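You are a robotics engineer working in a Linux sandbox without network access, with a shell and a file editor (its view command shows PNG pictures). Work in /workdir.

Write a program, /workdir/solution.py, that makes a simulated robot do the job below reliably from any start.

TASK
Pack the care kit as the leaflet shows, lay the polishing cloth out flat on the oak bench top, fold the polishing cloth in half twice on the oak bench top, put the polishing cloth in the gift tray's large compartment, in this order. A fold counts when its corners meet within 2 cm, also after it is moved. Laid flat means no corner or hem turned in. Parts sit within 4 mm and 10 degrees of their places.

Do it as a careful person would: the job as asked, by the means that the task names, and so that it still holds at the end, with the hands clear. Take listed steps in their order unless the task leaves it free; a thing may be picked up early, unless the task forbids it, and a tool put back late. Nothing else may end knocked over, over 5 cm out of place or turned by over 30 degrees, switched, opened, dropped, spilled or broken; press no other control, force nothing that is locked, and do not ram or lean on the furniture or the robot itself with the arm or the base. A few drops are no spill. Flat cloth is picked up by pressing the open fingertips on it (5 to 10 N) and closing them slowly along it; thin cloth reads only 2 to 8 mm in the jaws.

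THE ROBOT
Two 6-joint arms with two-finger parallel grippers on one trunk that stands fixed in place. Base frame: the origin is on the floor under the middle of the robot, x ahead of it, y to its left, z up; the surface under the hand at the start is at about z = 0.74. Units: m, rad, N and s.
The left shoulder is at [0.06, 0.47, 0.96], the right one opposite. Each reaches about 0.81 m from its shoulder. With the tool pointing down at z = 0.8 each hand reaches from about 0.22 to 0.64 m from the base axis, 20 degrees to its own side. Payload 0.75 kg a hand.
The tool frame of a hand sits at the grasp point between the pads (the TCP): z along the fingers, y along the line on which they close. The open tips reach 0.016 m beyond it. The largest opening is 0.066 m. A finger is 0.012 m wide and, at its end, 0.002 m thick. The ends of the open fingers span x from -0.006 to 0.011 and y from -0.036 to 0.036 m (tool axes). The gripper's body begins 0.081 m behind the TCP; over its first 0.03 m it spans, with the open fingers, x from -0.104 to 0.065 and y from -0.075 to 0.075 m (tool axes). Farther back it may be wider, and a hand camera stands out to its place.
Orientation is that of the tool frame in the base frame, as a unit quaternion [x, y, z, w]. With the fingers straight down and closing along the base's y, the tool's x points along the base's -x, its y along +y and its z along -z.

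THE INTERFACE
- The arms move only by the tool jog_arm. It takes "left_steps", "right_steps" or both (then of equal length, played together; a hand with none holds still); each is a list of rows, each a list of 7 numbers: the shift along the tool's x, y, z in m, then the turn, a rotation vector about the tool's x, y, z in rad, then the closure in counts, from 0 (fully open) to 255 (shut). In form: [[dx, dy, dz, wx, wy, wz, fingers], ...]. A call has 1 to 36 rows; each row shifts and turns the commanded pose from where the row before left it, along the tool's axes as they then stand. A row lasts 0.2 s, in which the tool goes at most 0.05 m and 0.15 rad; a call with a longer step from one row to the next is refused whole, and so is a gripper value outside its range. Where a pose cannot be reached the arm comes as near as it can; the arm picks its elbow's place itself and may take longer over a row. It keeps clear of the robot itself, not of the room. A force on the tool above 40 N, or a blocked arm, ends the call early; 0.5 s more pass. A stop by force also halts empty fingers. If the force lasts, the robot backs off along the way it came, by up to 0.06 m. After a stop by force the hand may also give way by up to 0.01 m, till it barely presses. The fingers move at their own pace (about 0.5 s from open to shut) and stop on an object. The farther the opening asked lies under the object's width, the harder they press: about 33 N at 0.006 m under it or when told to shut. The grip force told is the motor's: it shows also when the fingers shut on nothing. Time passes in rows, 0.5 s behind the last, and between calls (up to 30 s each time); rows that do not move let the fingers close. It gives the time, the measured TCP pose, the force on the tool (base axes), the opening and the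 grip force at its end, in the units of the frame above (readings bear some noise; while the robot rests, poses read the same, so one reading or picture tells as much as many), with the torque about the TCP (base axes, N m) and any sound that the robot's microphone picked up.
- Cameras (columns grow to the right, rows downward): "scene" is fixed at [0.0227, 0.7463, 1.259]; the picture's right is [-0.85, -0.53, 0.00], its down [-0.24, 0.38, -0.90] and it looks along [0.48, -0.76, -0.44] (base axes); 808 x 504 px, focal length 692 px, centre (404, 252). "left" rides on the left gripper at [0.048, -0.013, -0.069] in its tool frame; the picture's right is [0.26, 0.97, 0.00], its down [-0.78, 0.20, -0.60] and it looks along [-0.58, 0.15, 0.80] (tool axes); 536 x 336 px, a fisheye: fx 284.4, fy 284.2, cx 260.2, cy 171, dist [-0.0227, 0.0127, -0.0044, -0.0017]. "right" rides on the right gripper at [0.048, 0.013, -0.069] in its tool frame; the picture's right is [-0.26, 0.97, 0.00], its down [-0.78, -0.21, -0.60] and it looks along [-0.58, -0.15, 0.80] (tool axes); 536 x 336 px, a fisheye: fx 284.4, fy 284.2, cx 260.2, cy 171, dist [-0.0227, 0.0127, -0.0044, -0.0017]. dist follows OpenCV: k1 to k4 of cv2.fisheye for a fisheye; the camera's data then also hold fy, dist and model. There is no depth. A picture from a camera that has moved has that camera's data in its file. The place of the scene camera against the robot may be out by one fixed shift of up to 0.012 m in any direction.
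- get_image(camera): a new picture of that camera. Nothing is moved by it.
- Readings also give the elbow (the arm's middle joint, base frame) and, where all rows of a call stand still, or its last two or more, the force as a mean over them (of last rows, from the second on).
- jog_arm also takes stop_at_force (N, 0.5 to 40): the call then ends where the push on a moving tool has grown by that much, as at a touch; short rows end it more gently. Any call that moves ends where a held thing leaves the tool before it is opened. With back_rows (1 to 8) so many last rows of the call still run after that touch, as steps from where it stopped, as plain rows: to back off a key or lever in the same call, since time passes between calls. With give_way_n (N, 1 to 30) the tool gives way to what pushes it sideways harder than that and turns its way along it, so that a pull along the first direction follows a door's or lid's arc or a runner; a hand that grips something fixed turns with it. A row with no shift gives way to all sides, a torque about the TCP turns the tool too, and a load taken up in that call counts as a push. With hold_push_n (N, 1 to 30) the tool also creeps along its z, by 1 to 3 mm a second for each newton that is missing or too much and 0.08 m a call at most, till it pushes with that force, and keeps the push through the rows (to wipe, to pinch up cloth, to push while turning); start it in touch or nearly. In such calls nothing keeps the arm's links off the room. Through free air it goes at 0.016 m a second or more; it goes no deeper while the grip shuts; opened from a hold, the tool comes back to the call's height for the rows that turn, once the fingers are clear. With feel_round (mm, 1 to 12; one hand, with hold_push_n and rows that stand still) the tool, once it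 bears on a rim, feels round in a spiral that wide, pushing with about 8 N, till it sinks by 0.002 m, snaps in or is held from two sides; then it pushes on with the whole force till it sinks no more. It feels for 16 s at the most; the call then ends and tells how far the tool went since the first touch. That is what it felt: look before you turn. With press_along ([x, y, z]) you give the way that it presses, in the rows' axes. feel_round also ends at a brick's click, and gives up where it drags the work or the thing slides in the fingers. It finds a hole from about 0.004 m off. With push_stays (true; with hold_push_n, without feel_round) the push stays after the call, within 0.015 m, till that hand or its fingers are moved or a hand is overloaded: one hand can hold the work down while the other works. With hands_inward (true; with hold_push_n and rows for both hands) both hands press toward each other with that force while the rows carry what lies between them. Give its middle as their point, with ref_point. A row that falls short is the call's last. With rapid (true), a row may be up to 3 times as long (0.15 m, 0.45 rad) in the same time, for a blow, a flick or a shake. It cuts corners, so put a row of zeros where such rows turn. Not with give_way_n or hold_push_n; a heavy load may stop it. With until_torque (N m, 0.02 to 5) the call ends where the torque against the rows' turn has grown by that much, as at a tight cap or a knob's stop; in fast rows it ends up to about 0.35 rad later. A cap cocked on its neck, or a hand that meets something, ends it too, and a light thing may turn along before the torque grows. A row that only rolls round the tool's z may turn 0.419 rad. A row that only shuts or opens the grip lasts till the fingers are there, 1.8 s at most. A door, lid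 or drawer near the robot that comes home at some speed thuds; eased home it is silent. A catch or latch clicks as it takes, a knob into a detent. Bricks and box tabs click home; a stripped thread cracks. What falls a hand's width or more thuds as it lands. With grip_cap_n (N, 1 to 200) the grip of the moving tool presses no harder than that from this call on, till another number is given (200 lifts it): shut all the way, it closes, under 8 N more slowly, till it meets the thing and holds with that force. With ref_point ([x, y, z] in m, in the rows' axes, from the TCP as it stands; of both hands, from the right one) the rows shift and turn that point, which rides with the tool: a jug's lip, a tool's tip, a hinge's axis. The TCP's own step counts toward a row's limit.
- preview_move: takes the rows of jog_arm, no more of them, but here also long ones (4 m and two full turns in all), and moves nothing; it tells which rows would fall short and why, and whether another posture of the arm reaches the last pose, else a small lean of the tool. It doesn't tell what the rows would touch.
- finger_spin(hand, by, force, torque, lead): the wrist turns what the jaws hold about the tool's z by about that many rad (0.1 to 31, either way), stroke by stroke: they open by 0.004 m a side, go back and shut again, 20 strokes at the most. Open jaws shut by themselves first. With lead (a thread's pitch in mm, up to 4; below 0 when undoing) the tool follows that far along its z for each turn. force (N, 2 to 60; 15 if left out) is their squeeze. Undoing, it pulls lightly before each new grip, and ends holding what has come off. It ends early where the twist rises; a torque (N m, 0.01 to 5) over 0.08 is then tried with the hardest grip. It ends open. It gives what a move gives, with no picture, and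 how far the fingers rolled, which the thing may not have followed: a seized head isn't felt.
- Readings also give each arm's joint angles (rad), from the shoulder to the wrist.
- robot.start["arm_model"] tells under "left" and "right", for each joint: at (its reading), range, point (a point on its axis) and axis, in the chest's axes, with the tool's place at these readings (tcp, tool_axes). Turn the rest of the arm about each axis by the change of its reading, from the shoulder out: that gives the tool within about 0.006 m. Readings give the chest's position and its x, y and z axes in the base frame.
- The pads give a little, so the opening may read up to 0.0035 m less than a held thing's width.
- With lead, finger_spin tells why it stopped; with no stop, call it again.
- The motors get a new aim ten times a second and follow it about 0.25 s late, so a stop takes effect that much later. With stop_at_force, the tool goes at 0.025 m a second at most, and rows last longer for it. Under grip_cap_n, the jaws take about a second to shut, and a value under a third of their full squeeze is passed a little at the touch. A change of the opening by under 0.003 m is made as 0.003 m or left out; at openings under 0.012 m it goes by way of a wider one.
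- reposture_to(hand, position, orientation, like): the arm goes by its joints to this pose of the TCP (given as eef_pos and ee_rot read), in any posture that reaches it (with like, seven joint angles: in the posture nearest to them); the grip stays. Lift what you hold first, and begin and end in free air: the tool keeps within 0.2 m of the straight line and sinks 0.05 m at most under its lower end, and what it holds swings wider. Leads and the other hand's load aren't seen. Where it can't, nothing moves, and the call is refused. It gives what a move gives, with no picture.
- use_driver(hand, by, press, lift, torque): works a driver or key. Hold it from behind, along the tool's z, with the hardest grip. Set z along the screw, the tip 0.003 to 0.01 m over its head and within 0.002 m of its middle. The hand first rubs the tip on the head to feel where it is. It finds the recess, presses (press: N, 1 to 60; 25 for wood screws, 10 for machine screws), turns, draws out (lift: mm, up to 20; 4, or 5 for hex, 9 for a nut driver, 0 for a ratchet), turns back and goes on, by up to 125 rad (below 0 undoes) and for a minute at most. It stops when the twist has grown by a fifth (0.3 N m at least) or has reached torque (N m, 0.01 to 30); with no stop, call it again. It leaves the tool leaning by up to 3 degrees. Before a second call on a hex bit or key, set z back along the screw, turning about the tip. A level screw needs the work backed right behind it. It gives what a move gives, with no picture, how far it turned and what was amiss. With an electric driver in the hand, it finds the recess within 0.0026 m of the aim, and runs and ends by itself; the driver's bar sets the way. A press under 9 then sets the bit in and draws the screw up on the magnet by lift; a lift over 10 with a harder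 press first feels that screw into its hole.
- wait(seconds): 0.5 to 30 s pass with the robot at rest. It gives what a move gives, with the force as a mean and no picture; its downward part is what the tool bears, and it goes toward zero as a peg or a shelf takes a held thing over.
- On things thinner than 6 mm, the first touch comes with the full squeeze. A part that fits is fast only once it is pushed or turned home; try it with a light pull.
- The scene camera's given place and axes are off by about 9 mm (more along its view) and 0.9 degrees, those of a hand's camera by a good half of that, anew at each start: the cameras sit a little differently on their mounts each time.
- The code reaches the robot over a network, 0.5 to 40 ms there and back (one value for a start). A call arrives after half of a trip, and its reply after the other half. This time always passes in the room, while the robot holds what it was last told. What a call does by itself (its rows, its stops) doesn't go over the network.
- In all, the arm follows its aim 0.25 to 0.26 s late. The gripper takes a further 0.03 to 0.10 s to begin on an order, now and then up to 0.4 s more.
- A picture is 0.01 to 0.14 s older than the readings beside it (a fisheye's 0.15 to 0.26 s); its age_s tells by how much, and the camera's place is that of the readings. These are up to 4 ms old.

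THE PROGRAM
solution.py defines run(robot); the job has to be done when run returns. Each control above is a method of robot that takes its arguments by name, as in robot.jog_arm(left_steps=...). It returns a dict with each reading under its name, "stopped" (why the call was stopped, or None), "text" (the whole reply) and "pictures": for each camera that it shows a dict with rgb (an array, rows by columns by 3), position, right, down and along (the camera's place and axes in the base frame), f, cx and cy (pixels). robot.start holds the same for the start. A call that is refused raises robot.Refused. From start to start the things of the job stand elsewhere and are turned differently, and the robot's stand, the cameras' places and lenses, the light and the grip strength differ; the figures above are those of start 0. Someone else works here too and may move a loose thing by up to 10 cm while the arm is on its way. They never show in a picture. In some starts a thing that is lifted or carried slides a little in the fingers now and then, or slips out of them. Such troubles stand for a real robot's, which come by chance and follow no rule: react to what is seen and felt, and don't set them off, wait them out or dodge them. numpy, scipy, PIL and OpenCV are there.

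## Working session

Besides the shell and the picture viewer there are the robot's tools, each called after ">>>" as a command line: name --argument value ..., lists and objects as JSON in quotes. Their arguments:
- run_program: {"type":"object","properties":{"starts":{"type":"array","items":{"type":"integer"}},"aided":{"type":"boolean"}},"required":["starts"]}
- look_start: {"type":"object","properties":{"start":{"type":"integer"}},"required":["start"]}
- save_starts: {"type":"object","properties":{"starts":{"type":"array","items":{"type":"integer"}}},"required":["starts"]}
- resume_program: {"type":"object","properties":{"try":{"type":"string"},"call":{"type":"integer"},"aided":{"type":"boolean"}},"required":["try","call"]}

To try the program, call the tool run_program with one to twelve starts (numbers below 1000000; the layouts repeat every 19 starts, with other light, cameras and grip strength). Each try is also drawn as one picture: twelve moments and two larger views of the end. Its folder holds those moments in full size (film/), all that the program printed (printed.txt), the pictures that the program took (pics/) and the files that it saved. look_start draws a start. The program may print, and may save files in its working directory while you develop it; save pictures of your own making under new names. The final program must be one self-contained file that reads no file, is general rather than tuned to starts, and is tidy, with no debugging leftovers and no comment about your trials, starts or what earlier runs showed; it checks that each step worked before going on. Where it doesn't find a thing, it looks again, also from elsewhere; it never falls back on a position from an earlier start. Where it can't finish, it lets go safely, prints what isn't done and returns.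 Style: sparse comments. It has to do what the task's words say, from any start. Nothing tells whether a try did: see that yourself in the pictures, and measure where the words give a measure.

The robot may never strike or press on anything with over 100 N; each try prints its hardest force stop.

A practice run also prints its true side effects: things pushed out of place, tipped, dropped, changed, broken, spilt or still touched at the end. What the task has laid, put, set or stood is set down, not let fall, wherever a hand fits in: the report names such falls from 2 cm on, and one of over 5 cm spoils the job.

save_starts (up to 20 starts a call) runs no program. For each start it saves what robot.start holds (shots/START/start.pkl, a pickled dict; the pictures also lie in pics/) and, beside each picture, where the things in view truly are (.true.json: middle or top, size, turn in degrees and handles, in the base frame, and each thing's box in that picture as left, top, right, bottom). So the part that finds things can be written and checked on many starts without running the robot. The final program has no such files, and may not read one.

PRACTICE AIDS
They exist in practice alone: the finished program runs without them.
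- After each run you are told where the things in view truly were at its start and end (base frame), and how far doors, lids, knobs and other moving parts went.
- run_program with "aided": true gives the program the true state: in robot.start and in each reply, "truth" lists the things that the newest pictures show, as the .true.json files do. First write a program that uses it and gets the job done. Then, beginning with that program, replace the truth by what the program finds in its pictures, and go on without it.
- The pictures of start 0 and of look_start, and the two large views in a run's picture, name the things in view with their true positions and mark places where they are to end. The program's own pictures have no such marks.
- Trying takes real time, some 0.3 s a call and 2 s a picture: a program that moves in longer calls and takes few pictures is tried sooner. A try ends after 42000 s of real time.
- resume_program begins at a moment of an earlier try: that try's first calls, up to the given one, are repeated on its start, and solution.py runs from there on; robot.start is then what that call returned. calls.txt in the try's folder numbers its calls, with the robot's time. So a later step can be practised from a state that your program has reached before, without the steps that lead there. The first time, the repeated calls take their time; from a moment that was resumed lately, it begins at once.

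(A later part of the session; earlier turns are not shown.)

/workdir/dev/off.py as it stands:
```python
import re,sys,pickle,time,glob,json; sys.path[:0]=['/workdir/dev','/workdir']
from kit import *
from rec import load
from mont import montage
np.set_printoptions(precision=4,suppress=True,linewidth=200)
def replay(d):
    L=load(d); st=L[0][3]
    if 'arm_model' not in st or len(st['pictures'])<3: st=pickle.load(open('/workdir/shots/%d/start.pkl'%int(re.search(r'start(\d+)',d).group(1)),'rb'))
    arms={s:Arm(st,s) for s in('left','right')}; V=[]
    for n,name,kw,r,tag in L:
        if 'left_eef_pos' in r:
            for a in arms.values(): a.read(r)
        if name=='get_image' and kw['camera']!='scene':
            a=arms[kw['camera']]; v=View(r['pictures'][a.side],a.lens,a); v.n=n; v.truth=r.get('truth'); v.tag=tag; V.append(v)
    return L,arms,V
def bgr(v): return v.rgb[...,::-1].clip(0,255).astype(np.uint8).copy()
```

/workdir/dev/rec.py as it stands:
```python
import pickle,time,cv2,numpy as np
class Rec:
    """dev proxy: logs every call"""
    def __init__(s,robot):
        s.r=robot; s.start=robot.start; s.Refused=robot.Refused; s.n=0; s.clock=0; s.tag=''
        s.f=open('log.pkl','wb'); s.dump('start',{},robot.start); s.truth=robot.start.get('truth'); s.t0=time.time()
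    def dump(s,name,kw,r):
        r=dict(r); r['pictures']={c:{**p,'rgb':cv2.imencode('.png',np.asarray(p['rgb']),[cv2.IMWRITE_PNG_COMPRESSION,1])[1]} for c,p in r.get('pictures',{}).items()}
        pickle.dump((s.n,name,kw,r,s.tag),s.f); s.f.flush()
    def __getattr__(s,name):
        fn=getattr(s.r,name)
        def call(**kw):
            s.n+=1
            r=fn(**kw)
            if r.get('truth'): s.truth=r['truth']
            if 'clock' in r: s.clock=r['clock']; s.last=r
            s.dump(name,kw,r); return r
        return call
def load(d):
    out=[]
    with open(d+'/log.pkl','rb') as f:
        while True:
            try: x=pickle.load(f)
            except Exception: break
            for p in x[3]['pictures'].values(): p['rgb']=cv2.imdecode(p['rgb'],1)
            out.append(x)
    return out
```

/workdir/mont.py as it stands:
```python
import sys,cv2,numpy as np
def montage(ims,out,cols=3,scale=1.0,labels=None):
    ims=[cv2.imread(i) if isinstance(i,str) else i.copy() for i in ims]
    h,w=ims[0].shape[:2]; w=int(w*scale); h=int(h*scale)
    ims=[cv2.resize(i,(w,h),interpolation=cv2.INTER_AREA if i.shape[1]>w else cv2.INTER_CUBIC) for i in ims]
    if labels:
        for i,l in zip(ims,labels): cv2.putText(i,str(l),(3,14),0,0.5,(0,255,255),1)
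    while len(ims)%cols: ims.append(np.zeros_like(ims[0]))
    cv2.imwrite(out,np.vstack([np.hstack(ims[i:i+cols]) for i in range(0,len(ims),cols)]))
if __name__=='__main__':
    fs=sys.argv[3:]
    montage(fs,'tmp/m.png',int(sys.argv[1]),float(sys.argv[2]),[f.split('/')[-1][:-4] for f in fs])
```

```bash
cd /workdir; sed -n 136,268p src/l_folder.py; cat dev/x_cloth.py; cat dev/folds.py
```

```text
        def hold(place, yaw):
            return self.over(arm, place - Basket.RIM.mean() * heading(yaw), 0.035, downward(yaw - self.side * math.pi / 2))
        arm = self.main
        for _ in range(5):
            basket = self.see_basket()
            if norm(basket.place - goal.place) < 0.015 and abs(basket.yaw - goal.yaw) < 0.12:
                return
            p, R = hold(basket.place, basket.yaw)
            self.rig.go(arm, arm.solve(p - 0.06 * R[:, 2], R), 0.03)
            self.rig.move({arm: [(p, R)]}, 0.08)
            self.rig.grip([arm], 0.0, 4)
            if self.holds(arm):
                path = []
                for t in np.linspace(0, 1, 7)[1:]:
                    step = Basket(basket.place + t * (goal.place - basket.place), basket.yaw + t * (goal.yaw - basket.yaw))
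                    excess = (step.footprint() @ self.out[:2]).max() + 0.012 - self.wall
                    path.append(hold(step.place - (t < 1) * max(0.0, excess) * self.out, step.yaw))
                with contextlib.suppress(Stopped):
                    self.rig.move({arm: path}, 0.08)
                yaw = bearing(-arm.pose()[1][:, 0]) + self.side * math.pi / 2
                self.basket = Basket(at(arm.tips(), 0) + Basket.RIM.mean() * heading(yaw), yaw)
                self.rig.room["basket"] = self.basket.solids()
            self.rig.grip([arm], 0.024, 3)
            self.lift(arm, rise=0.06)
        raise Trouble("the basket cannot be moved")

    def draw_out(self):
        """Pinches the cloth at the basket's wall and draws it over that wall, so that two corners trail behind."""
        arm, leave = self.main, -self.out
        self.move_basket(Basket(self.spot(0.19, 0.49), 0.0))
        middle, R = self.basket.place - 0.02 * self.AHEAD, downward(bearing(leave), 0.4)
        for depth in (0.06, 0.05, 0.04):
            self.hover(arm, middle + depth * leave, R, 0.04, 0.03)
            self.touch(arm, middle + depth * leave, R, 0.04, 0.007)
            if self.pinch(arm):
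                self.last_seen, self.tail = middle + 0.3 * leave, -leave
                path = (0.06, 0.1), (0.135, 0.11), (0.24, 0.065), (0.33, 0.03), (0.395, 0.02), (0.395, 0.012)
                self.rig.move({arm: [self.over(arm, middle + far * leave, height, R) for far, height in path]}, 0.1)
                self.let_go(arm, rise=0.09)
                return self.see_basket()
            self.let_go(arm)
        raise Trouble("the cloth cannot be pinched in the basket")

    def turn(self, outline, to, by):
        """Slides and turns the cloth under the open fingertips."""
        arm, yaw = self.main, bearing(outline.centre - self.main.chain.shoulder) - by / 2
        self.hover(arm, outline.centre, downward(yaw))
        self.touch(arm, outline.centre, downward(yaw), OPEN)
        count = int(max(abs(by) / 0.09, norm(to - outline.centre) / 0.012)) + 3
        self.press(arm, [(tip_pose(outline.centre + t * (to - outline.centre), 0.003, downward(yaw + t * by)), OPEN)
                         for t in np.r_[0, np.linspace(0, 1, count), 1]], 3)
        self.lift(arm)
        self.last_seen, self.tail = to, rz(0.8 * by) @ self.tail

    def take_middle(self, place, floor):
        """Pinches the cloth with both fingers on it, at a place or as near to it as there is room."""
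        arm, yaw = self.main, -self.side * math.pi / 2
        for step, way in itertools.product((0.0, 0.015, 0.03), np.arange(4) * math.pi / 2):
            for _, R in self.stances(arm, [place + step * heading(way)], [yaw, 0.0], 0.04, 0.8, floor):
                self.hover(arm, place + step * heading(way), R, 0.04, 0.03)
                self.touch(arm, place + step * heading(way), R, 0.04, floor + 0.002)
                if self.pinch(arm):
                    return
                raise Trouble("the cloth cannot be pinched")
        raise Trouble("the hand has no room at the cloth")

    def make_way(self, poses):
        """Moves the helping hand, with its hold on the cloth, as little as leaves the other one room for some poses."""
        arm, rig, joints = self.helper, self.rig, [self.main.solve(*pose) for pose in poses]
        if min(rig.apart(arm, arm.goal, q) for q in joints) > 0.02:
            return
        options = itertools.product(np.arange(0, 0.15, 0.02), (0.03, 0.05, 0.07, 0.1), (0.4, 0.7, 1.0))
        for aside, height, lean in sorted(options, key=lambda o: math.hypot(o[0], o[1]) + 0.02 * o[2]):
            R = rot(np.cross(self.out, UP) * lean) @ arm.upright()
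            poses = [(arm.aim()[0] + 0.025 * UP, arm.aim()[1]), self.over(arm, arm.tips() - aside * self.out, height, R)]
            track = arm.track([(p, arm.leaning(p, R, 0.004)) for p, R in poses], pieces=6)
            if track and min(rig.apart(arm, track[-1], q) for q in joints) > 0.02 and all(
                    q[4] > 0.1 and rig.arm_gap(arm, q) > 0.008 for q in track[5:]):
                return rig.follow({arm: track}, 0.1)
        raise Trouble("the hands have no room side by side")

    def approach(self, arm, place, R, opening, alone):
        if not alone:
            self.make_way([tip_pose(place, height, R) for height in (0.0, 0.03, 0.065)])
        self.hover(arm, place, R, opening, alone=alone)

    def trail(self):
        """Lets the cloth hang from one hand and draws it out along the bench, away from the robot."""
        arm, start, end = self.main, self.spot(0.04, 0.12), self.spot(0.34, 0.22)
        here, R = arm.tips(), downward(bearing(end - start) - self.side * math.pi / 2)
        self.rig.move({arm: [self.over(arm, here, 0.2, arm.aim()[1]), self.over(arm, here, 0.42, arm.upright())]}, 0.18)
        self.rig.follow({arm: [arm.solve(*self.over(arm, start, 0.4, R))]}, 0.15, still=3)
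        self.rig.move({arm: [self.over(arm, start + (end - start) * share, height, R)
                             for share, height in ((0, 0.28), (0.75, 0.06), (1, 0.035), (1, 0.012))]}, 0.15)
        self.let_go(arm)
        self.last_seen, self.tail = end + 0.14 * unit(start - end), unit(start - end)

    def lay(self, width):
        """Lets the cloth hang between both hands and draws it onto the bench toward the robot."""
        a, b = (at(arm.tips(), 0) for arm in (self.helper, self.main))
        reach = max(x for x in np.arange(0, 0.33, 0.005) if norm(self.spot(x, 0.07) - at(self.helper.chain.shoulder, 0)) < 0.745)
        far, near = self.spot(reach, 0.07 + width / 2), self.spot(max(-0.025, reach - 0.3), 0.09 + width / 2)
        turn, up, down = wrap(bearing(self.out) - bearing(b - a)), {}, {}
        for arm, sign in ((self.helper, -1), (self.main, 1)):
            def pose(place, height, share=1.0, lean=0.0):
                spin = np.clip(turn, arm.goal[5] - 2.4, arm.goal[5] + 2.4)
                R = rot(np.cross(UP, sign * unit(b - a)) * 0.2) @ arm.upright()
                return self.over(arm, place, height, ry(lean) @ rz(share * spin) @ blend(arm.aim()[1], R, min(1.0, 2 * share)))
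            up[arm] = []
            for t in np.linspace(0, 1, 6):
                half = sign * (t * width + (1 - t) * max(norm(b - a), 0.16)) / 2 * heading(bearing(b - a) + t * turn)
                middle = a + unit(b - a) * max(norm(b - a), 0.16) / 2
                up[arm].append(pose((1 - t) * middle + t * (far - 0.1 * self.AHEAD) + half, min(0.32, 0.1 + 0.7 * t), t))
            up[arm].append(pose(far + half, 0.3))
            down[arm] = [pose(far + (near - far) * share + half, height, 1, 0.2 * lean) for share, height, lean in
                         ((0, 0.255, 0), (0.36, 0.15, 0), (0.72, 0.05, 0.7), (1, 0.03, 1), (1, 0.01, 1))]
        self.rig.move(up, 0.15, still=3)
        self.rig.move(down, 0.15)
        self.let_go(*down, opening=0.03)
        self.last_seen, self.tail = near + 0.12 * self.AHEAD, -self.AHEAD
        outline = self.see()
        self.tow(outline, outline.centre + (self.spot(0.36, 0) - outline.extreme(self.AHEAD)) @ self.AHEAD * self.AHEAD, -outline.yaw())

    def tow(self, outline, to, by=0.0):
        """Slides the cloth's middle to a place, pulling where the cloth swings round by about the angle wanted."""
        way, length = unit(to - outline.centre), norm(to - outline.centre)
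        arms = outline.inside(0.035) - outline.centre
        arms = arms[arms @ way > 0.45 * (arms @ way).max()]
        radii, before = np.linalg.norm(arms, axis=1), np.arctan2(np.cross(way, arms)[:, 2], arms @ way)
        turns = 2 * np.arctan(np.tan(before / 2) * np.exp(-length * radii / (radii ** 2 + 0.013 * outline.share))) - before
        best = np.argmin(np.abs(turns - by) - 1.5 * arms @ way)
        self.drag(self.main, outline.centre + arms[best], to + rz(turns[best]) @ arms[best], turns[best])
        self.last_seen, self.tail = to, rz(turns[best]) @ self.tail
import sys; sys.path[:0]=['/workdir/dev']
from tracer import *
import glob
trace(Folder,'see see_basket draw_out take_middle trail lay turn tow open_out spread recover take_hem first_fold second_fold take_spine stow smooth',saving=('see',))
_see=Folder.see
def see(s,*a,**k):
    if G.rec.clock>LIMIT and G.rec.tag!='': raise SystemError('time')
    return _see(s,*a,**k)
Folder.see=see; LIMIT=1250
def C(): return np.array(truth('polishing cloth')['own_corners'])+G.off
_pinch=Folder.pinch
def pinch(s,arm,*a):
    r=_pinch(s,arm,*a); s.rig.look(arm); c=C()-arm.tips(); log('pinch',arm.side,r,'%.1f'%(arm.width*1000),mm(min(c,key=norm))); return r
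Folder.pinch=pinch
_grip=Rig.grip
def grip(s,arms,*a,**k):
    if G.rec.tag in ('first_fold','second_fold'): s.look(arms[-1]); log('release',*[mm(x.tips()-[0,0,.74]) for x in arms],cloth())
    _grip(s,arms,*a,**k)
Rig.grip=grip
def at_state(robot,run):
    d='%s_start%d'%(run,start_no()); t=robot.start['clock']
    N=[int(re.search(r'state(\d+)',p).group(1)) for p in glob.glob('/workdir/runs/%s/state*.pkl'%d)]
    from rec import load
    return resume(robot,d,min(((abs(r.get('clock',-99)-t),n) for n,_,_,r,_ in load('/workdir/runs/'+d) if n in N))[1])
def f1():
    c=C(); c=c[np.argsort(-c[:,1])]; r=[]
    for p in (c[:2],c[2:]): p=p[np.argsort(p[:,2])]; r.append(p[1]-p[0])
    log('F1',mm(r)); return max(map(norm,r))
def f2(t='F2'):
    c=C(); c=c[np.argsort(c[:,2])]; log(t,mm(c[1:]-c[0]),mm(max(norm((a-b)[:2]) for a in c for b in c)))
#MAIN
@guarded
def run(robot):
    rig=Rig(begin(robot)); tray,bench,basket=cached(rig); k=start_no()
    rig.room['parts']=[Solid(tray.pocket(n)+UP*h/2,np.eye(3),(0,0,h/2),rad) for n,rad,h in zip(Tray.POCKETS,(.01,.022,.015,.025,.01),(.064,.048,.076,.046,.064))]
    f=Folder(rig,tray,bench,basket,-1); G.ctx=dict(f=f,home=basket,quiet=('basket','walls'))
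    f.last_seen=basket.place
    for _ in range(8):
        try:
            f.first_fold(f.spread())
            o=f.see(.25)
            if f1()>.03: f.shake_out(o,f.AHEAD); continue
            f.second_fold(o)
            o=f.see(.2); f.views(o.centre,.2,((2.6,.3),(-2.6,.3))); f2()
            if G.rec.clock>750: f.stow(o); f.see(.2); f2('IN'); return
            f.shake_out(o,f.out)
        except Trouble as e: log('TROUBLE',e); f.recover()
"""folds.py pattern.. : stores the views after each fold in tmp/folds_RUN.pkl"""
from off import *
import re,tracer
def collect(pat):
  out=[]
  for d in sorted(glob.glob('/workdir/runs/'+pat)):
    L,arms,V=replay(d); end=None
    ctx=tracer.U(open(sorted(glob.glob(d+'/state*.pkl'),key=lambda p:(len(p),p))[-1],'rb')).load()
    for x in ctx[0]['f'].rig.arms: arms[x.side].errors=x.errors
    for l in open(d+'/log.txt'):
        m=re.match(r'\s*(\d+)\s+\d+\s+(\w+)(@\d+)?',l)
        if not m: continue
        if m.group(2)=='see': end=int(m.group(3)[1:])
        if m.group(2) in('F1','F2','IN'):
            vs=[v for v in V if end<v.n<=int(m.group(1))]
            for v in vs: v.update()
            T=[t for v in vs for t in v.truth or [] if t['name']=='polishing cloth']
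            out.append((d.split('/')[-1].replace('start',''),int(m.group(1)),m.group(2),vs,np.array(T[-1]['own_corners'])+ctx[1]))
  return out
if __name__=='__main__':
    for r in sys.argv[1:]:
        D=collect(r+'_*'); pickle.dump(D,open('/workdir/tmp/folds_%s.pkl'%r,'wb')); print(r,[(k,sum(d[2]==k for d in D)) for k in('F1','F2','IN')])
```

```bash
cd /workdir; cat src/c_arm.py src/d_rig.py
```

```text
class Trouble(Exception):
    """A step cannot go on as planned."""


def shell(low, high, step=0.014):
    """Points on the edges of a box and on its face toward the fingertips."""
    axes = [np.linspace(a, b, math.ceil((b - a) / step) + 1) for a, b in zip(low, high)]
    points = np.array(list(itertools.product(*axes)))
    outer = np.isclose(points, low) | np.isclose(points, high)
    return points[(outer.sum(1) >= 2) | np.isclose(points[:, 2], high[2])]


HAND_BODY = np.vstack([shell((-0.022, -0.075, -0.108), (0.024, 0.075, -0.081)),
                       shell((-0.104, -0.022, -0.138), (-0.06, 0.022, -0.101)),
                       shell((0.035, -0.025, -0.1), (0.065, 0.025, -0.073)),
                       shell((-0.022, -0.03, -0.2), (0.022, 0.03, -0.125), 0.03)])
HAND_BALLS = np.array([[0, y, z] for y in (-0.055, -0.02, 0.02, 0.055) for z in (-0.095, -0.055)]
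                      + [[0, -0.02, -0.012], [0, 0.02, -0.012], [-0.08, 0, -0.118], [-0.04, 0, -0.12],
                         [0.045, 0, -0.085], [0, 0, -0.135], [0, 0, -0.17]])
TIPS = np.array([0.0035, 0.0, TIP])


@functools.lru_cache(maxsize=None)
def finger_points(width):
    depths = (0, 0.006, 0.012, 0.02, 0.028, 0.036, 0.045, 0.055, 0.065, 0.075)
    return np.vstack([finger_section(width, side, d) for side in (-1, 1) for d in depths])


def tip_pose(xy, height, R):
    """The tool's pose with its fingertips at a height over a place on the bench."""
    return at(xy, BENCH_Z + height + 0.005 * abs(R[2, 0])) - R @ TIPS, R


class Arm:
    """One arm and its camera. `errors` holds joint offsets, joint sag, and the camera's shift and turn."""
    SPREAD = np.array([0.03, 0.015, 0.015, 0.06, 0.03, 0.02] + [0.002, 0.002, 0.002] + [0.005] * 3 + [0.006] * 3)
    LAG = np.array([0.002, 0.019, 0.006, 0.0015, 0.003, 0.001])

    def __init__(self, start, side):
        self.side = side
        self.chain = Chain(start["arm_model"][side], np.array(start["chest position"]))
        self.outward = math.copysign(1.0, self.chain.shoulder[1])
        self.errors = np.zeros(len(self.SPREAD))
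        self.read(start)
        self.rest()
        self.opening, self.load = OPEN, np.zeros((0, 3))
        picture, (p, R) = start["pictures"][side], self.chain.pose(self.q)
        axes = np.column_stack([picture[k] for k in ("right", "down", "along")])
        self.nominal_mount = R.T @ (picture["position"] - p), Rotation.from_matrix(R.T @ axes).as_matrix()
        self.lens, self.gains = Lens(picture), np.ones(3, np.float32)

    def read(self, reply):
        q = self.chain.joints(reply[self.side + "_joint angles"])
        miss = np.array(reply[self.side + "_eef_pos"]) - self.chain.pose(q)[0]
        J = self.chain.jacobian(q)[:3]
        self.q = q + J.T @ np.linalg.solve(J @ J.T + 0.01 * np.eye(3), miss)
        self.width = reply[self.side + "_width"]
        self.force = np.array(reply[self.side + "_ft_force"])

    def rest(self):
        """Takes the measured pose as the commanded one."""
        self.goal, self.lead, self.command = self.q.copy(), np.zeros(6), self.chain.pose(self.q)

    def astray(self):
        (p, R), (wanted, facing) = self.pose(), self.aim()
        return norm(p - wanted) > 0.03 or norm(rotvec(R.T @ facing)) > 0.2

    def offsets(self, q, errors):
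        bend = np.array([0, math.sin(q[1] + self.chain.crook), math.sin(q[1] + q[2]) - 1, math.sin(q[3]), 0, 0])
        return errors[:6] + bend * np.r_[0, errors[6:9], 0, 0]

    def pose(self, q=None, errors=None):
        q = self.q if q is None else q
        return self.chain.pose(q + self.offsets(q, self.errors if errors is None else errors))

    def aim(self):
        return self.pose(self.goal)

    def solve(self, p, R, slack=0.0):
        q = self.chain.solve(p, R, slack)
        return None if q is None else q - self.offsets(q, self.errors)

    def leaning(self, p, R, slack=0.012):
        """R, leant away from the shoulder as little as brings the place p into reach."""
        axis = unit(np.cross(at(p - self.chain.shoulder, 0), UP))
        for lean in np.arange(0, 1.3, 0.02):
            leant = rot(axis * lean) @ R
            if self.chain.solve(p, leant, slack) is not None:
                return leant
        return R

    def track(self, poses, q=None, pieces=12):
        """Joint angles along straight lines through the poses, or None where the arm cannot follow."""
        q, track = self.goal if q is None else q, []
        p0, R0 = self.pose(q)
        for p, R in poses:
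            turn = rotvec(R0.T @ R)
            for t in np.arange(1, pieces + 1) / pieces:
                before, q = q, self.solve(p0 + t * (p - p0), R0 @ rot(turn * t))
                if q is None or np.abs(q - before).max() > 1.2:
                    return None
                track.append(q)
            p0, R0 = p, R
        return track

    def tips(self):
        p, R = self.pose()
        return p + R @ TIPS

    def upright(self, share=1.0):
        """The tool's orientation with a share of its lean taken out."""
        R = self.aim()[1]
        return blend(R, swing(R[:, 2], -UP) @ R, share)

    def balls(self, q):
        """The middles of balls of 0.035 m radius that cover the arm and the hand."""
        points, _, p, R = self.chain.links(q + self.offsets(q, self.errors))
        return np.vstack([np.linspace(points[1], points[2], 6)[2:], np.linspace(points[2], points[3], 9)[1:],
                          p + HAND_BALLS @ R.T])

    def mount(self, errors=None):
        e = self.errors if errors is None else errors
        return self.nominal_mount[0] + e[9:12], rot(e[12:15]) @ self.nominal_mount[1]

    def camera(self, q, errors=None):
        (p, R), (m, M) = self.pose(q, errors), self.mount(errors)
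        return p + R @ m, R @ M

    def clear_pixels(self, width):
        """The part of the hand camera's picture that its own fingers leave free."""
        clear = (self.lens.grid[..., 2] > 0.5).astype(np.uint8)
        clear[[0, -1]] = clear[:, [0, -1]] = 0
        m, M = self.mount()
        for side in (-1, 1):
            tip, middle, back = (finger_section(width, side, d) for d in (0.0, 0.046, 0.075))
            bulge = np.array([[0, 0, 0], [0, side * 0.014, 0]] * 2)
            for solid in (np.vstack([tip, middle]), np.vstack([middle + bulge, back + bulge * 0.3])):
                t = np.linspace(0, 1, 6)[:, None, None, None]
                points = (solid[:, None] * t + solid[None] * (1 - t)).reshape(-1, 3)
                hull = cv2.convexHull(np.round(self.lens.pixels((points - m) @ M)).astype(np.int32))
                cv2.fillConvexPoly(clear, hull, 0)
        return cv2.erode(clear, disc(2))

    def facing(self, target, distance, R, ray=(-0.3, 0.0, 0.95)):
        """The tool's place from which its camera has the target ahead of the fingertips."""
        return np.asarray(target, float) - R @ (unit(ray) * distance + self.mount()[0])

    def row(self, q, opening):
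        """The jog row to joint angles q; it leads each joint by what its friction holds back."""
        change = np.clip(self.lead + 10 * (q - self.goal), -self.LAG, self.LAG) - self.lead
        p0, R0 = self.command
        for share in (1.0, 0.5, 0.2, 0.0):
            p1, R1 = self.chain.pose(q + self.lead + share * change)
            if norm(p1 - p0) < 0.049:
                break
        shift, turn = R0.T @ (p1 - p0), rotvec(R0.T @ R1)
        shift, turn = shift / max(1.0, norm(shift) / 0.0495), turn / max(1.0, norm(turn) / 0.148)
        self.goal, self.lead, self.opening = q, self.lead + share * change, opening
        self.command = p0 + R0 @ shift, R0 @ rot(turn)
        return [*map(float, shift), *map(float, turn), round(255 * (1 - opening / OPEN))]


class Stopped(Trouble):
    """The robot ended a move early."""


class Rig:
    """Both arms and the cameras."""

    def __init__(self, robot):
        self.robot = robot
        self.left, self.right = self.arms = Arm(robot.start, "left"), Arm(robot.start, "right")
        self.scene_lens = Lens(robot.start["pictures"]["scene"])
        self.room = {"bench": [Solid((0.7, 0, BENCH_Z - 0.1), np.eye(3), (0.6, 1.0, 0.1))],
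                     "trunk": [Solid((0, 0, 0.7), np.eye(3), (0.17, 0.6, 0.135))]}

    def other(self, arm):
        return self.right if arm is self.left else self.left

    def look(self, arm=None):
        name = arm.side if arm else "scene"
        return View(self.robot.get_image(camera=name)["pictures"][name], arm.lens if arm else self.scene_lens, arm)

    def play(self, rows, trust=0.5, **options):
        """Runs jog rows; `trust` is how much of the miss at the end is put down to the commanded pose."""
        count = len(next(iter(rows.values())))
        for i in range(0, count, 36):
            try:
                reply = self.robot.jog_arm(**{a.side + "_steps": r[i:i + 36] for a, r in rows.items()}, **options)
            except self.robot.Refused as refusal:
                reply = dict(self.robot.wait(seconds=0.5), stopped=str(refusal))
            for arm in self.arms:
                arm.read(reply)
            astray = i + 36 >= count and trust and any(arm.astray() for arm in rows)
            if reply["stopped"] or astray:
                for arm in rows:
                    arm.rest()
                raise Stopped(reply["stopped"] or "an arm has not got to its goal")
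        for arm in rows:
            arm.command = arm.chain.pose(arm.goal + arm.lead + trust * (arm.q - arm.goal))

    def follow(self, tracks, speed=0.2, opening=None, still=0, **options):
        """Moves along tracks of joint angles, of one length for both arms, at a limited pace."""
        tracks = {a: np.vstack([a.goal] + list(t)) for a, t in tracks.items()}
        cost = 1e-6
        for arm, track in tracks.items():
            poses = [arm.chain.pose(q) for q in track]
            cost = np.maximum(cost, [max(norm(b[0] - a[0]) / min(0.2 * speed, 0.042), norm(rotvec(a[1].T @ b[1])) / 0.12)
                                     for a, b in zip(poses, poses[1:])])
            cost = np.maximum(cost, np.abs(np.diff(track, axis=0)).max(1) / 0.14)
        clock = np.r_[0, np.cumsum(cost)]
        times = np.linspace(0, clock[-1], math.ceil(clock[-1]) + 1)[1:]
        if clock[-1] > 2 and speed > 0.05:
            times = np.r_[0.3 * times[0], times[:-1], clock[-1] - 0.3 * times[0], clock[-1]]
        rows = {}
        for arm, track in tracks.items():
            steps = np.column_stack([np.interp(times, clock, column) for column in track.T])
            width = arm.opening if opening is None else opening
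            rows[arm] = [arm.row(q, width) for q in list(steps) + [steps[-1]] * still]
        self.play(rows, **options)

    def move(self, paths, speed=0.2, **options):
        """Moves tools in straight lines through lists of poses."""
        tracks = {arm: arm.track(poses) for arm, poses in paths.items()}
        if any(track is None for track in tracks.values()):
            raise Trouble("a pose is out of reach")
        self.follow(tracks, speed, **options)

    def home_in(self, arm, pose, point):
        """Comes down to a pose until a point of the tool reads true; friction then acts alike on the way on down."""
        p, R = pose
        q, back = arm.solve(p, R), arm.solve(p + 0.008 * UP, R)
        if q is None or back is None:
            raise Trouble("a pose is out of reach")
        back += 0.004 * np.sign(back - q)
        for _ in range(4):
            self.play({arm: [arm.row(k, arm.opening) for k in (back, back, (back + q) / 2, q, q)]}, trust=0.6)
            place, facing = arm.pose()
            if norm((place + facing @ point - p - R @ point) * (1, 1, 0.25)) < 0.0011:
                return

    def push(self, arm, rows, force, **options):
        """Runs rows while the tool bears down with a force."""
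        with contextlib.suppress(Stopped):
            self.play({arm: rows}, trust=0, hold_push_n=force, press_along=(-arm.aim()[1][2]).tolist(), **options)
            arm.goal = arm.q.copy()
            p, R = arm.chain.pose(arm.q + arm.lead)
            arm.command = p - 0.003 * UP, R

    def grip(self, arms, opening, rows=1, **options):
        steps = {a: [a.row(a.goal, w) for w in np.linspace(a.opening, opening, rows + 1)[1:]] for a in arms}
        self.play(steps, trust=0.0, **options)

    def gap(self, points, ignore=()):
        """The least distance from points to the known things in the room."""
        return min(solid.gaps(points).min() for name, solids in self.room.items() if name not in ignore
                   for solid in solids)

    def hand_gap(self, pose, opening, ignore=(), touch=()):
        """The room round a hand at a pose; its fingers alone may touch the things named in `touch`."""
        p, R = pose
        return min(self.gap(p + finger_points(round(opening, 3)) @ R.T, (*ignore, *touch)),
                   self.gap(p + HAND_BODY @ R.T, ignore) - 0.003)

    def arm_gap(self, arm, q, opening=None):
        (p, R), opening = arm.pose(q), arm.opening if opening is None else opening
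        points = np.vstack([finger_points(round(opening, 3)), HAND_BODY, arm.load])
        return min(self.gap(p + points @ R.T), self.gap(arm.balls(q)[3:12]) - 0.03)

    def apart(self, arm, q, other_q=None):
        other = self.other(arm)
        offsets = arm.balls(q)[:, None] - other.balls(other.goal if other_q is None else other_q)
        return float(np.linalg.norm(offsets, axis=-1).min()) - 0.07

    def route(self, arm, q, opening):
        """Joint angles by which the arm gets to q clear of the room and the other arm, or None."""
        def raised(q, z, pull):
            p, R = arm.pose(q)
            p = at(p - pull * unit(at(p - arm.chain.shoulder, 0)), max(z, p[2]))
            lifted = arm.solve(p, arm.leaning(p, R))
            return q if lifted is None or np.abs(lifted - q).max() > 1.2 else lifted

        def clear(way):
            track = np.vstack([np.linspace(a, b, int(np.abs((b - a) * [1, 1, 1, 0.4, 0.4, 0.2]).max() / 0.04) + 2)[1:]
                               for a, b in zip(way, way[1:])])
            for k in track:
                p = arm.pose(k)[0]
                need = min([0.018] + [gap - 0.003 + 0.1 * max(0.0, norm(p - place) - 0.04) for place, gap in ends])
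                if self.arm_gap(arm, k, opening) < need or self.apart(arm, k) < between:
                    return None
            return track
        ends = [(arm.pose(k)[0], self.arm_gap(arm, k, opening)) for k in (arm.goal, q)]
        between = min(0.015, self.apart(arm, arm.goal) - 0.003)
        for z, pull in ((0, 0), (0.84, 0), (0.87, 0), (0.9, 0), (0.93, 0), (0.96, 0.06), (0.87, 0.15), (1.05, 0.04), (1.05, 0.15)):
            track = clear([arm.goal, raised(arm.goal, z, pull), raised(q, z, pull), q] if z else [arm.goal, q])
            if track is not None:
                return track
        return None

    def go(self, arm, q, opening=None, speed=0.2, alone=True, **options):
        """Takes an arm through free air to joint angles q; if it works alone, the other one makes way."""
        if q is None:
            raise Trouble("a pose is out of reach")
        widest = max(arm.opening, opening or 0.0, arm.width)
        track = self.route(arm, q, widest)
        if track is None and alone:
            self.park(self.other(arm))
            track = self.route(arm, q, widest)
        if track is None:
            raise Trouble(f"there is no free way for the {arm.side} arm")
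        self.follow({arm: track}, speed, opening, **options)

    def park(self, arm):
        q = arm.solve(arm.chain.shoulder + [0.27, -0.05 * arm.outward, 0.07], downward(0))
        if np.abs(q - arm.goal).max() > 0.1:
            self.go(arm, q, alone=False)
```

```bash
cd /workdir; cat src/b_view.py | sed -n 1,198p; cat dev/off.py; cat dev/sees.py
```

```text
class Lens:
    """Maps between pixels and directions in a camera's axes."""

    def __init__(self, picture):
        self.f = np.array([picture["f"], picture.get("fy", picture["f"])], float)
        self.centre = np.array([picture["cx"], picture["cy"]], float)
        self.dist = np.array(picture["dist"], float) if picture.get("model") == "fisheye" else None
        self.shape = np.shape(picture["rgb"])[:2]
        self.grid = self.rays(np.dstack(np.meshgrid(np.arange(self.shape[1]), np.arange(self.shape[0]))))

    def stretch(self, theta):
        t, k = np.minimum(theta, 1.3) ** 2, self.dist
        return 1 + t * (k[0] + t * (k[1] + t * (k[2] + t * k[3])))

    def pixels(self, points):
        if self.dist is None:
            return points[..., :2] / np.maximum(points[..., 2:], 1e-3) * self.f + self.centre
        r = np.maximum(np.hypot(points[..., 0], points[..., 1]), 1e-9)
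        theta = np.arctan2(r, points[..., 2])
        return points[..., :2] * (theta * self.stretch(theta) / r)[..., None] * self.f + self.centre

    def rays(self, pixels):
        m = (np.asarray(pixels, float) - self.centre) / self.f
        r = np.maximum(np.linalg.norm(m, axis=-1, keepdims=True), 1e-9)
        theta = np.arctan(r) if self.dist is None else r
        if self.dist is not None:
            for _ in range(6):
                theta = r / self.stretch(theta)
        return np.concatenate([m / r * np.sin(theta), np.cos(theta)], -1)


def sample(image, uv, mode=cv2.INTER_LINEAR):
    """The image's values at any array of pixel places."""
    flat = np.asarray(uv, np.float32).reshape(-1, 2)
    padded = np.vstack([flat, np.zeros((1024 - len(flat) % 1024, 2), np.float32)])
    values = cv2.remap(image, padded.reshape(-1, 1024, 2), None, mode)
    return values.reshape((-1,) + image.shape[2:])[:len(flat)].reshape(np.shape(uv)[:-1] + image.shape[2:])


def is_wood(c):
    r, g, b = c[..., 0], c[..., 1], c[..., 2]
    return (r > 1.65 * b) & (g > 0.56 * r) & (g < 0.86 * r) & (g > 1.2 * b) & (r > 55)


def is_tray(c):
    r, g, b = c[..., 0], c[..., 1], c[..., 2]
    return (b > 1.15 * r + 3) & (b > 1.0 * g) & (b < 1.4 * g) & (g > 1.1 * r) & (r > 0.42 * b)


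def finger_section(width, side, depth):
    """The corners of a finger's cross-section at a depth from its tip, in tool axes."""
    near, far = 0.0084 + 0.208 * depth, -0.0013 - 0.345 * depth
    inner, outer = width / 2 - 0.0004 + 0.095 * depth, width / 2 + 0.0013 + 0.4 * depth
    return np.array([[x, side * y, TIP - depth] for x in (near, far) for y in (inner, outer)])


def finger_edges(width):
    """Points, directions and outward normals along the fingers' outline as their camera sees it."""
    rows = []
    for side in (-1, 1):
        tip, back = finger_section(width, side, 0.0), finger_section(width, side, 0.03)
        for a, b, out, count in ((tip[1], back[1], [1, side, 0], 14), (tip[2], back[2], [-0.3, -side, 0], 14),
                                 (tip[0], tip[2], [0, -side, 0.3], 6)):
            rows += [(a + (b - a) * t, b - a, out) for t in np.linspace(0.12, 0.88, count)]
    return tuple(np.array(rows, float).transpose(1, 0, 2))


class View:
    """A picture with the best known pose of the camera that took it."""

    def __init__(self, picture, lens, arm=None):
        self.lens, self.arm = lens, arm
        self.rgb = np.asarray(picture["rgb"], np.float32)
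        if arm is None:
            self.c = np.array(picture["position"], float)
            self.R = np.column_stack([picture[k] for k in ("right", "down", "along")])
            self.rgb = self.rgb * self.gains(np.ones(3, np.float32))
            self.clear = np.ones(lens.shape, np.uint8)
        else:
            self.q, self.width = arm.q.copy(), arm.width
            arm.gains = self.gains(arm.gains)
            self.rgb = self.rgb * arm.gains
            self.update()

    def gains(self, before):
        """Channel gains that give the bench its usual colour."""
        coarse = self.rgb[::4, ::4]
        wood = coarse[is_wood(coarse * before) & (coarse[..., 0] > 90)]
        if len(wood) < 400:
            return before
        level = np.percentile(wood[:, 0], 70)
        return (np.array([175, 125, 76]) / np.median(wood / wood[:, :1], 0) / level).astype(np.float32)

    def update(self):
        self.c, self.R = self.arm.camera(self.q)
        self.clear = self.arm.clear_pixels(self.width)

    def pixels(self, points, pose=None):
        c, R = pose or (self.c, self.R)
        return self.lens.pixels((np.asarray(points) - c) @ R)

    def rays(self, uv):
        return self.lens.rays(uv) @ self.R.T

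    def on_plane(self, uv, z):
        d = self.rays(uv)
        return self.c + d * ((z - self.c[2]) / np.minimum(d[..., 2:], -0.02))

    def sees(self, points, screens=()):
        """Which points are in the picture, and hidden neither by the fingers nor by the given solids."""
        seen = sample(self.clear, self.pixels(points), cv2.INTER_NEAREST) > 0
        if screens:
            sight = points[:, None] + unit(self.c - points)[:, None] * np.geomspace(0.003, 0.12, 24)[:, None]
            for solid in screens:
                seen &= solid.gaps(sight.reshape(-1, 3)).reshape(sight.shape[:2]).min(1) > 0
        return seen

    def normals(self, points, along, outward, pose=None):
        uv = self.pixels(points, pose)
        t = unit(self.pixels(points + 1e-4 * unit(along), pose) - uv)
        n = np.stack([-t[..., 1], t[..., 0]], -1)
        out = self.pixels(points + 1e-4 * unit(outward), pose) - uv
        return uv, n * np.sign((out * n).sum(-1, keepdims=True))

    def find_edges(self, uv, n, reach, level, accept, clear=None):
        """Looks along each normal for a change of colour that `level` rates highly; gives which were found, and where."""
        steps = np.arange(-reach - 3, reach + 3.1, 0.5)
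        places = uv[:, None] + n[:, None] * steps[:, None]
        colours = sample(self.rgb, places, cv2.INTER_CUBIC)
        free = sample(self.clear if clear is None else clear, places, cv2.INTER_NEAREST) > 0
        rise, steps = level(colours[:, 8:-4] - colours[:, 4:-8]), steps[6:-6]
        good = accept(colours[:, 1:-11], colours[:, 11:-1], rise) & free[:, 1:-11] & free[:, 11:-1]
        good &= (rise >= np.roll(rise, 1, 1)) & (rise > np.roll(rise, -1, 1))
        good[:, [0, -1]] = False
        k = np.argmax(good * rise * np.exp(-(steps / reach) ** 2), 1).clip(1, len(steps) - 2)
        i = np.arange(len(k))
        a, b, c = rise[i, k - 1], rise[i, k], rise[i, k + 1]
        shift = steps[k] + 0.25 * (a - c) / np.minimum(a - 2 * b + c, -1e-3)
        return good[i, k], uv + n * shift[:, None]


def fit_motion(views, matches, about, spread, scale):
    """The shift and the turn about a place that best bring model points onto the edges found for them."""
    slopes, misses = [], []
    for view, (points, uv, n) in zip(views, matches):
        here = view.pixels(points)
        slope = np.column_stack([((view.pixels(points + step) - here) * n).sum(1) / 1e-4 for step in 1e-4 * np.eye(3)])
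        slopes.append(np.hstack([slope, np.cross(points - about, slope)]) * spread)
        misses.append(((uv - here) * n).sum(1))
    J, r, x = np.vstack(slopes), np.concatenate(misses), np.zeros(6)
    for widen in (4, 3, 2, 1.5, 1, 1, 1):
        weighted = J.T / ((widen * scale) ** 2 + (r - J @ x) ** 2)
        x = np.linalg.solve(weighted @ J + np.eye(6), weighted @ r)
    return x * spread


class Plan:
    """A grid over part of the bench, to lay pictures out on."""

    def __init__(self, low, high, cell):
        self.low, self.cell = np.array(low, float), cell
        self.xy = np.dstack(np.meshgrid(*[np.arange(a, b, cell) for a, b in zip(low, high)]))
        self.shape = self.xy.shape[:2]

    def lay(self, view, z):
        """A view's colours on the plane at height z, and where it sees that plane."""
        uv = view.pixels(np.dstack([self.xy, np.full(self.shape, z)]))
        return sample(view.rgb, uv), sample(view.clear, uv, cv2.INTER_NEAREST) > 0

    def cells(self, points):
        return (np.asarray(points)[..., :2] - self.low) / self.cell

    def places(self, cells):
        return self.low + np.asarray(cells) * self.cell

    def fill(self, polygon):
        mask = np.zeros(self.shape, np.uint8)
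        return cv2.fillPoly(mask, [np.round(self.cells(polygon) * 8).astype(np.int32)], 1, shift=3) > 0


def disc(radius):
    return cv2.getStructuringElement(cv2.MORPH_ELLIPSE, (2 * radius + 1,) * 2)


def morph(mask, operation, radius):
    return cv2.morphologyEx(mask.astype(np.uint8), operation, disc(radius)) > 0


def largest(mask):
    count, labels, stats, _ = cv2.connectedComponentsWithStats(mask.astype(np.uint8))
    return labels == 1 + np.argmax(stats[1:, cv2.CC_STAT_AREA]) if count > 1 else mask > 0


def rectangle(centre, yaw, half):
    signs = np.array([[-1, -1], [1, -1], [1, 1], [-1, 1]])
    return np.asarray(centre)[:2] + (signs * half) @ rz(yaw)[:2, :2].T
import re,sys,pickle,time,glob,json; sys.path[:0]=['/workdir/dev','/workdir']
from kit import *
from rec import load
from mont import montage
np.set_printoptions(precision=4,suppress=True,linewidth=200)
def replay(d):
    L=load(d); st=L[0][3]
    if 'arm_model' not in st or len(st['pictures'])<3: st=pickle.load(open('/workdir/shots/%d/start.pkl'%int(re.search(r'start(\d+)',d).group(1)),'rb'))
    arms={s:Arm(st,s) for s in('left','right')}; V=[]
    for n,name,kw,r,tag in L:
        if 'left_eef_pos' in r:
            for a in arms.values(): a.read(r)
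        if name=='get_image' and kw['camera']!='scene':
            a=arms[kw['camera']]; v=View(r['pictures'][a.side],a.lens,a); v.n=n; v.truth=r.get('truth'); v.tag=tag; V.append(v)
    return L,arms,V
def bgr(v): return v.rgb[...,::-1].clip(0,255).astype(np.uint8).copy()
"""sees.py cols run:first:count ... : plan views of the cloth at each see"""
from off import *
import re,tracer
ims=[];lab=[]; cols=int(sys.argv[1]); W=1500
for spec in sys.argv[2:]:
  pat,a,n=spec.split(':'); a=list(map(int,a.split(','))); n=int(n)
  for d in sorted(glob.glob('/workdir/runs/'+pat.replace('_','_start'))):
    L,arms,V=replay(d)
    ctx=tracer.U(open(sorted(glob.glob(d+'/state*.pkl'),key=len)[-1],'rb')).load(); off=ctx[1]; f=ctx[0]['f']
    for x in f.rig.arms: arms[x.side].errors=x.errors
    plan=Plan(f.spot(-.04,.42)[:2],f.spot(.4,-.02)[:2],.44*cols/W)
    M=[m for m in (re.match(r'\s*(\d+)\s+\d+\s+see@(\d+)',l) for l in open(d+'/log.txt')) if m]
    for m in [m for x in a for m in [m for m in M if int(m.group(2))>=x][:n]]:
            vs=[v for v in V if int(m.group(2))<v.n<=int(m.group(1))]; im=np.zeros(plan.shape+(3,))
            if not vs: continue
            for v in vs+[vs[min(1,len(vs)-1)]]:
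                v.update(); c,s=plan.lay(v,.742); im[s]=c[s]
            im=(255*(im.clip(0,230)/230)**.8)[...,::-1].astype(np.uint8).copy()
            for t in v.truth or []:
                if t['name']=='polishing cloth':
                    for i,p in enumerate(t['own_corners']): cv2.circle(im,tuple(plan.cells(v.on_plane(v.pixels(p+off),.742)).astype(int).tolist()),3,[(0,0,255),(0,255,0),(255,255,0),(0,255,255)][i],1)
            for x,y,s in re.findall(r'\((\d+),(-?\d+) a\S+ s(\S+)\)',m.string):
                if float(s)>.3: cv2.drawMarker(im,tuple(plan.cells(np.array([int(x),int(y)])/1000).astype(int).tolist()),(0,0,0),cv2.MARKER_CROSS,5)
            ims.append(np.ascontiguousarray(im.transpose(1,0,2)[::-1,::-1])); lab.append(d.split('start')[1]+':'+m.group(2))
montage(ims,'/workdir/tmp/m.png',cols,1,lab)
```

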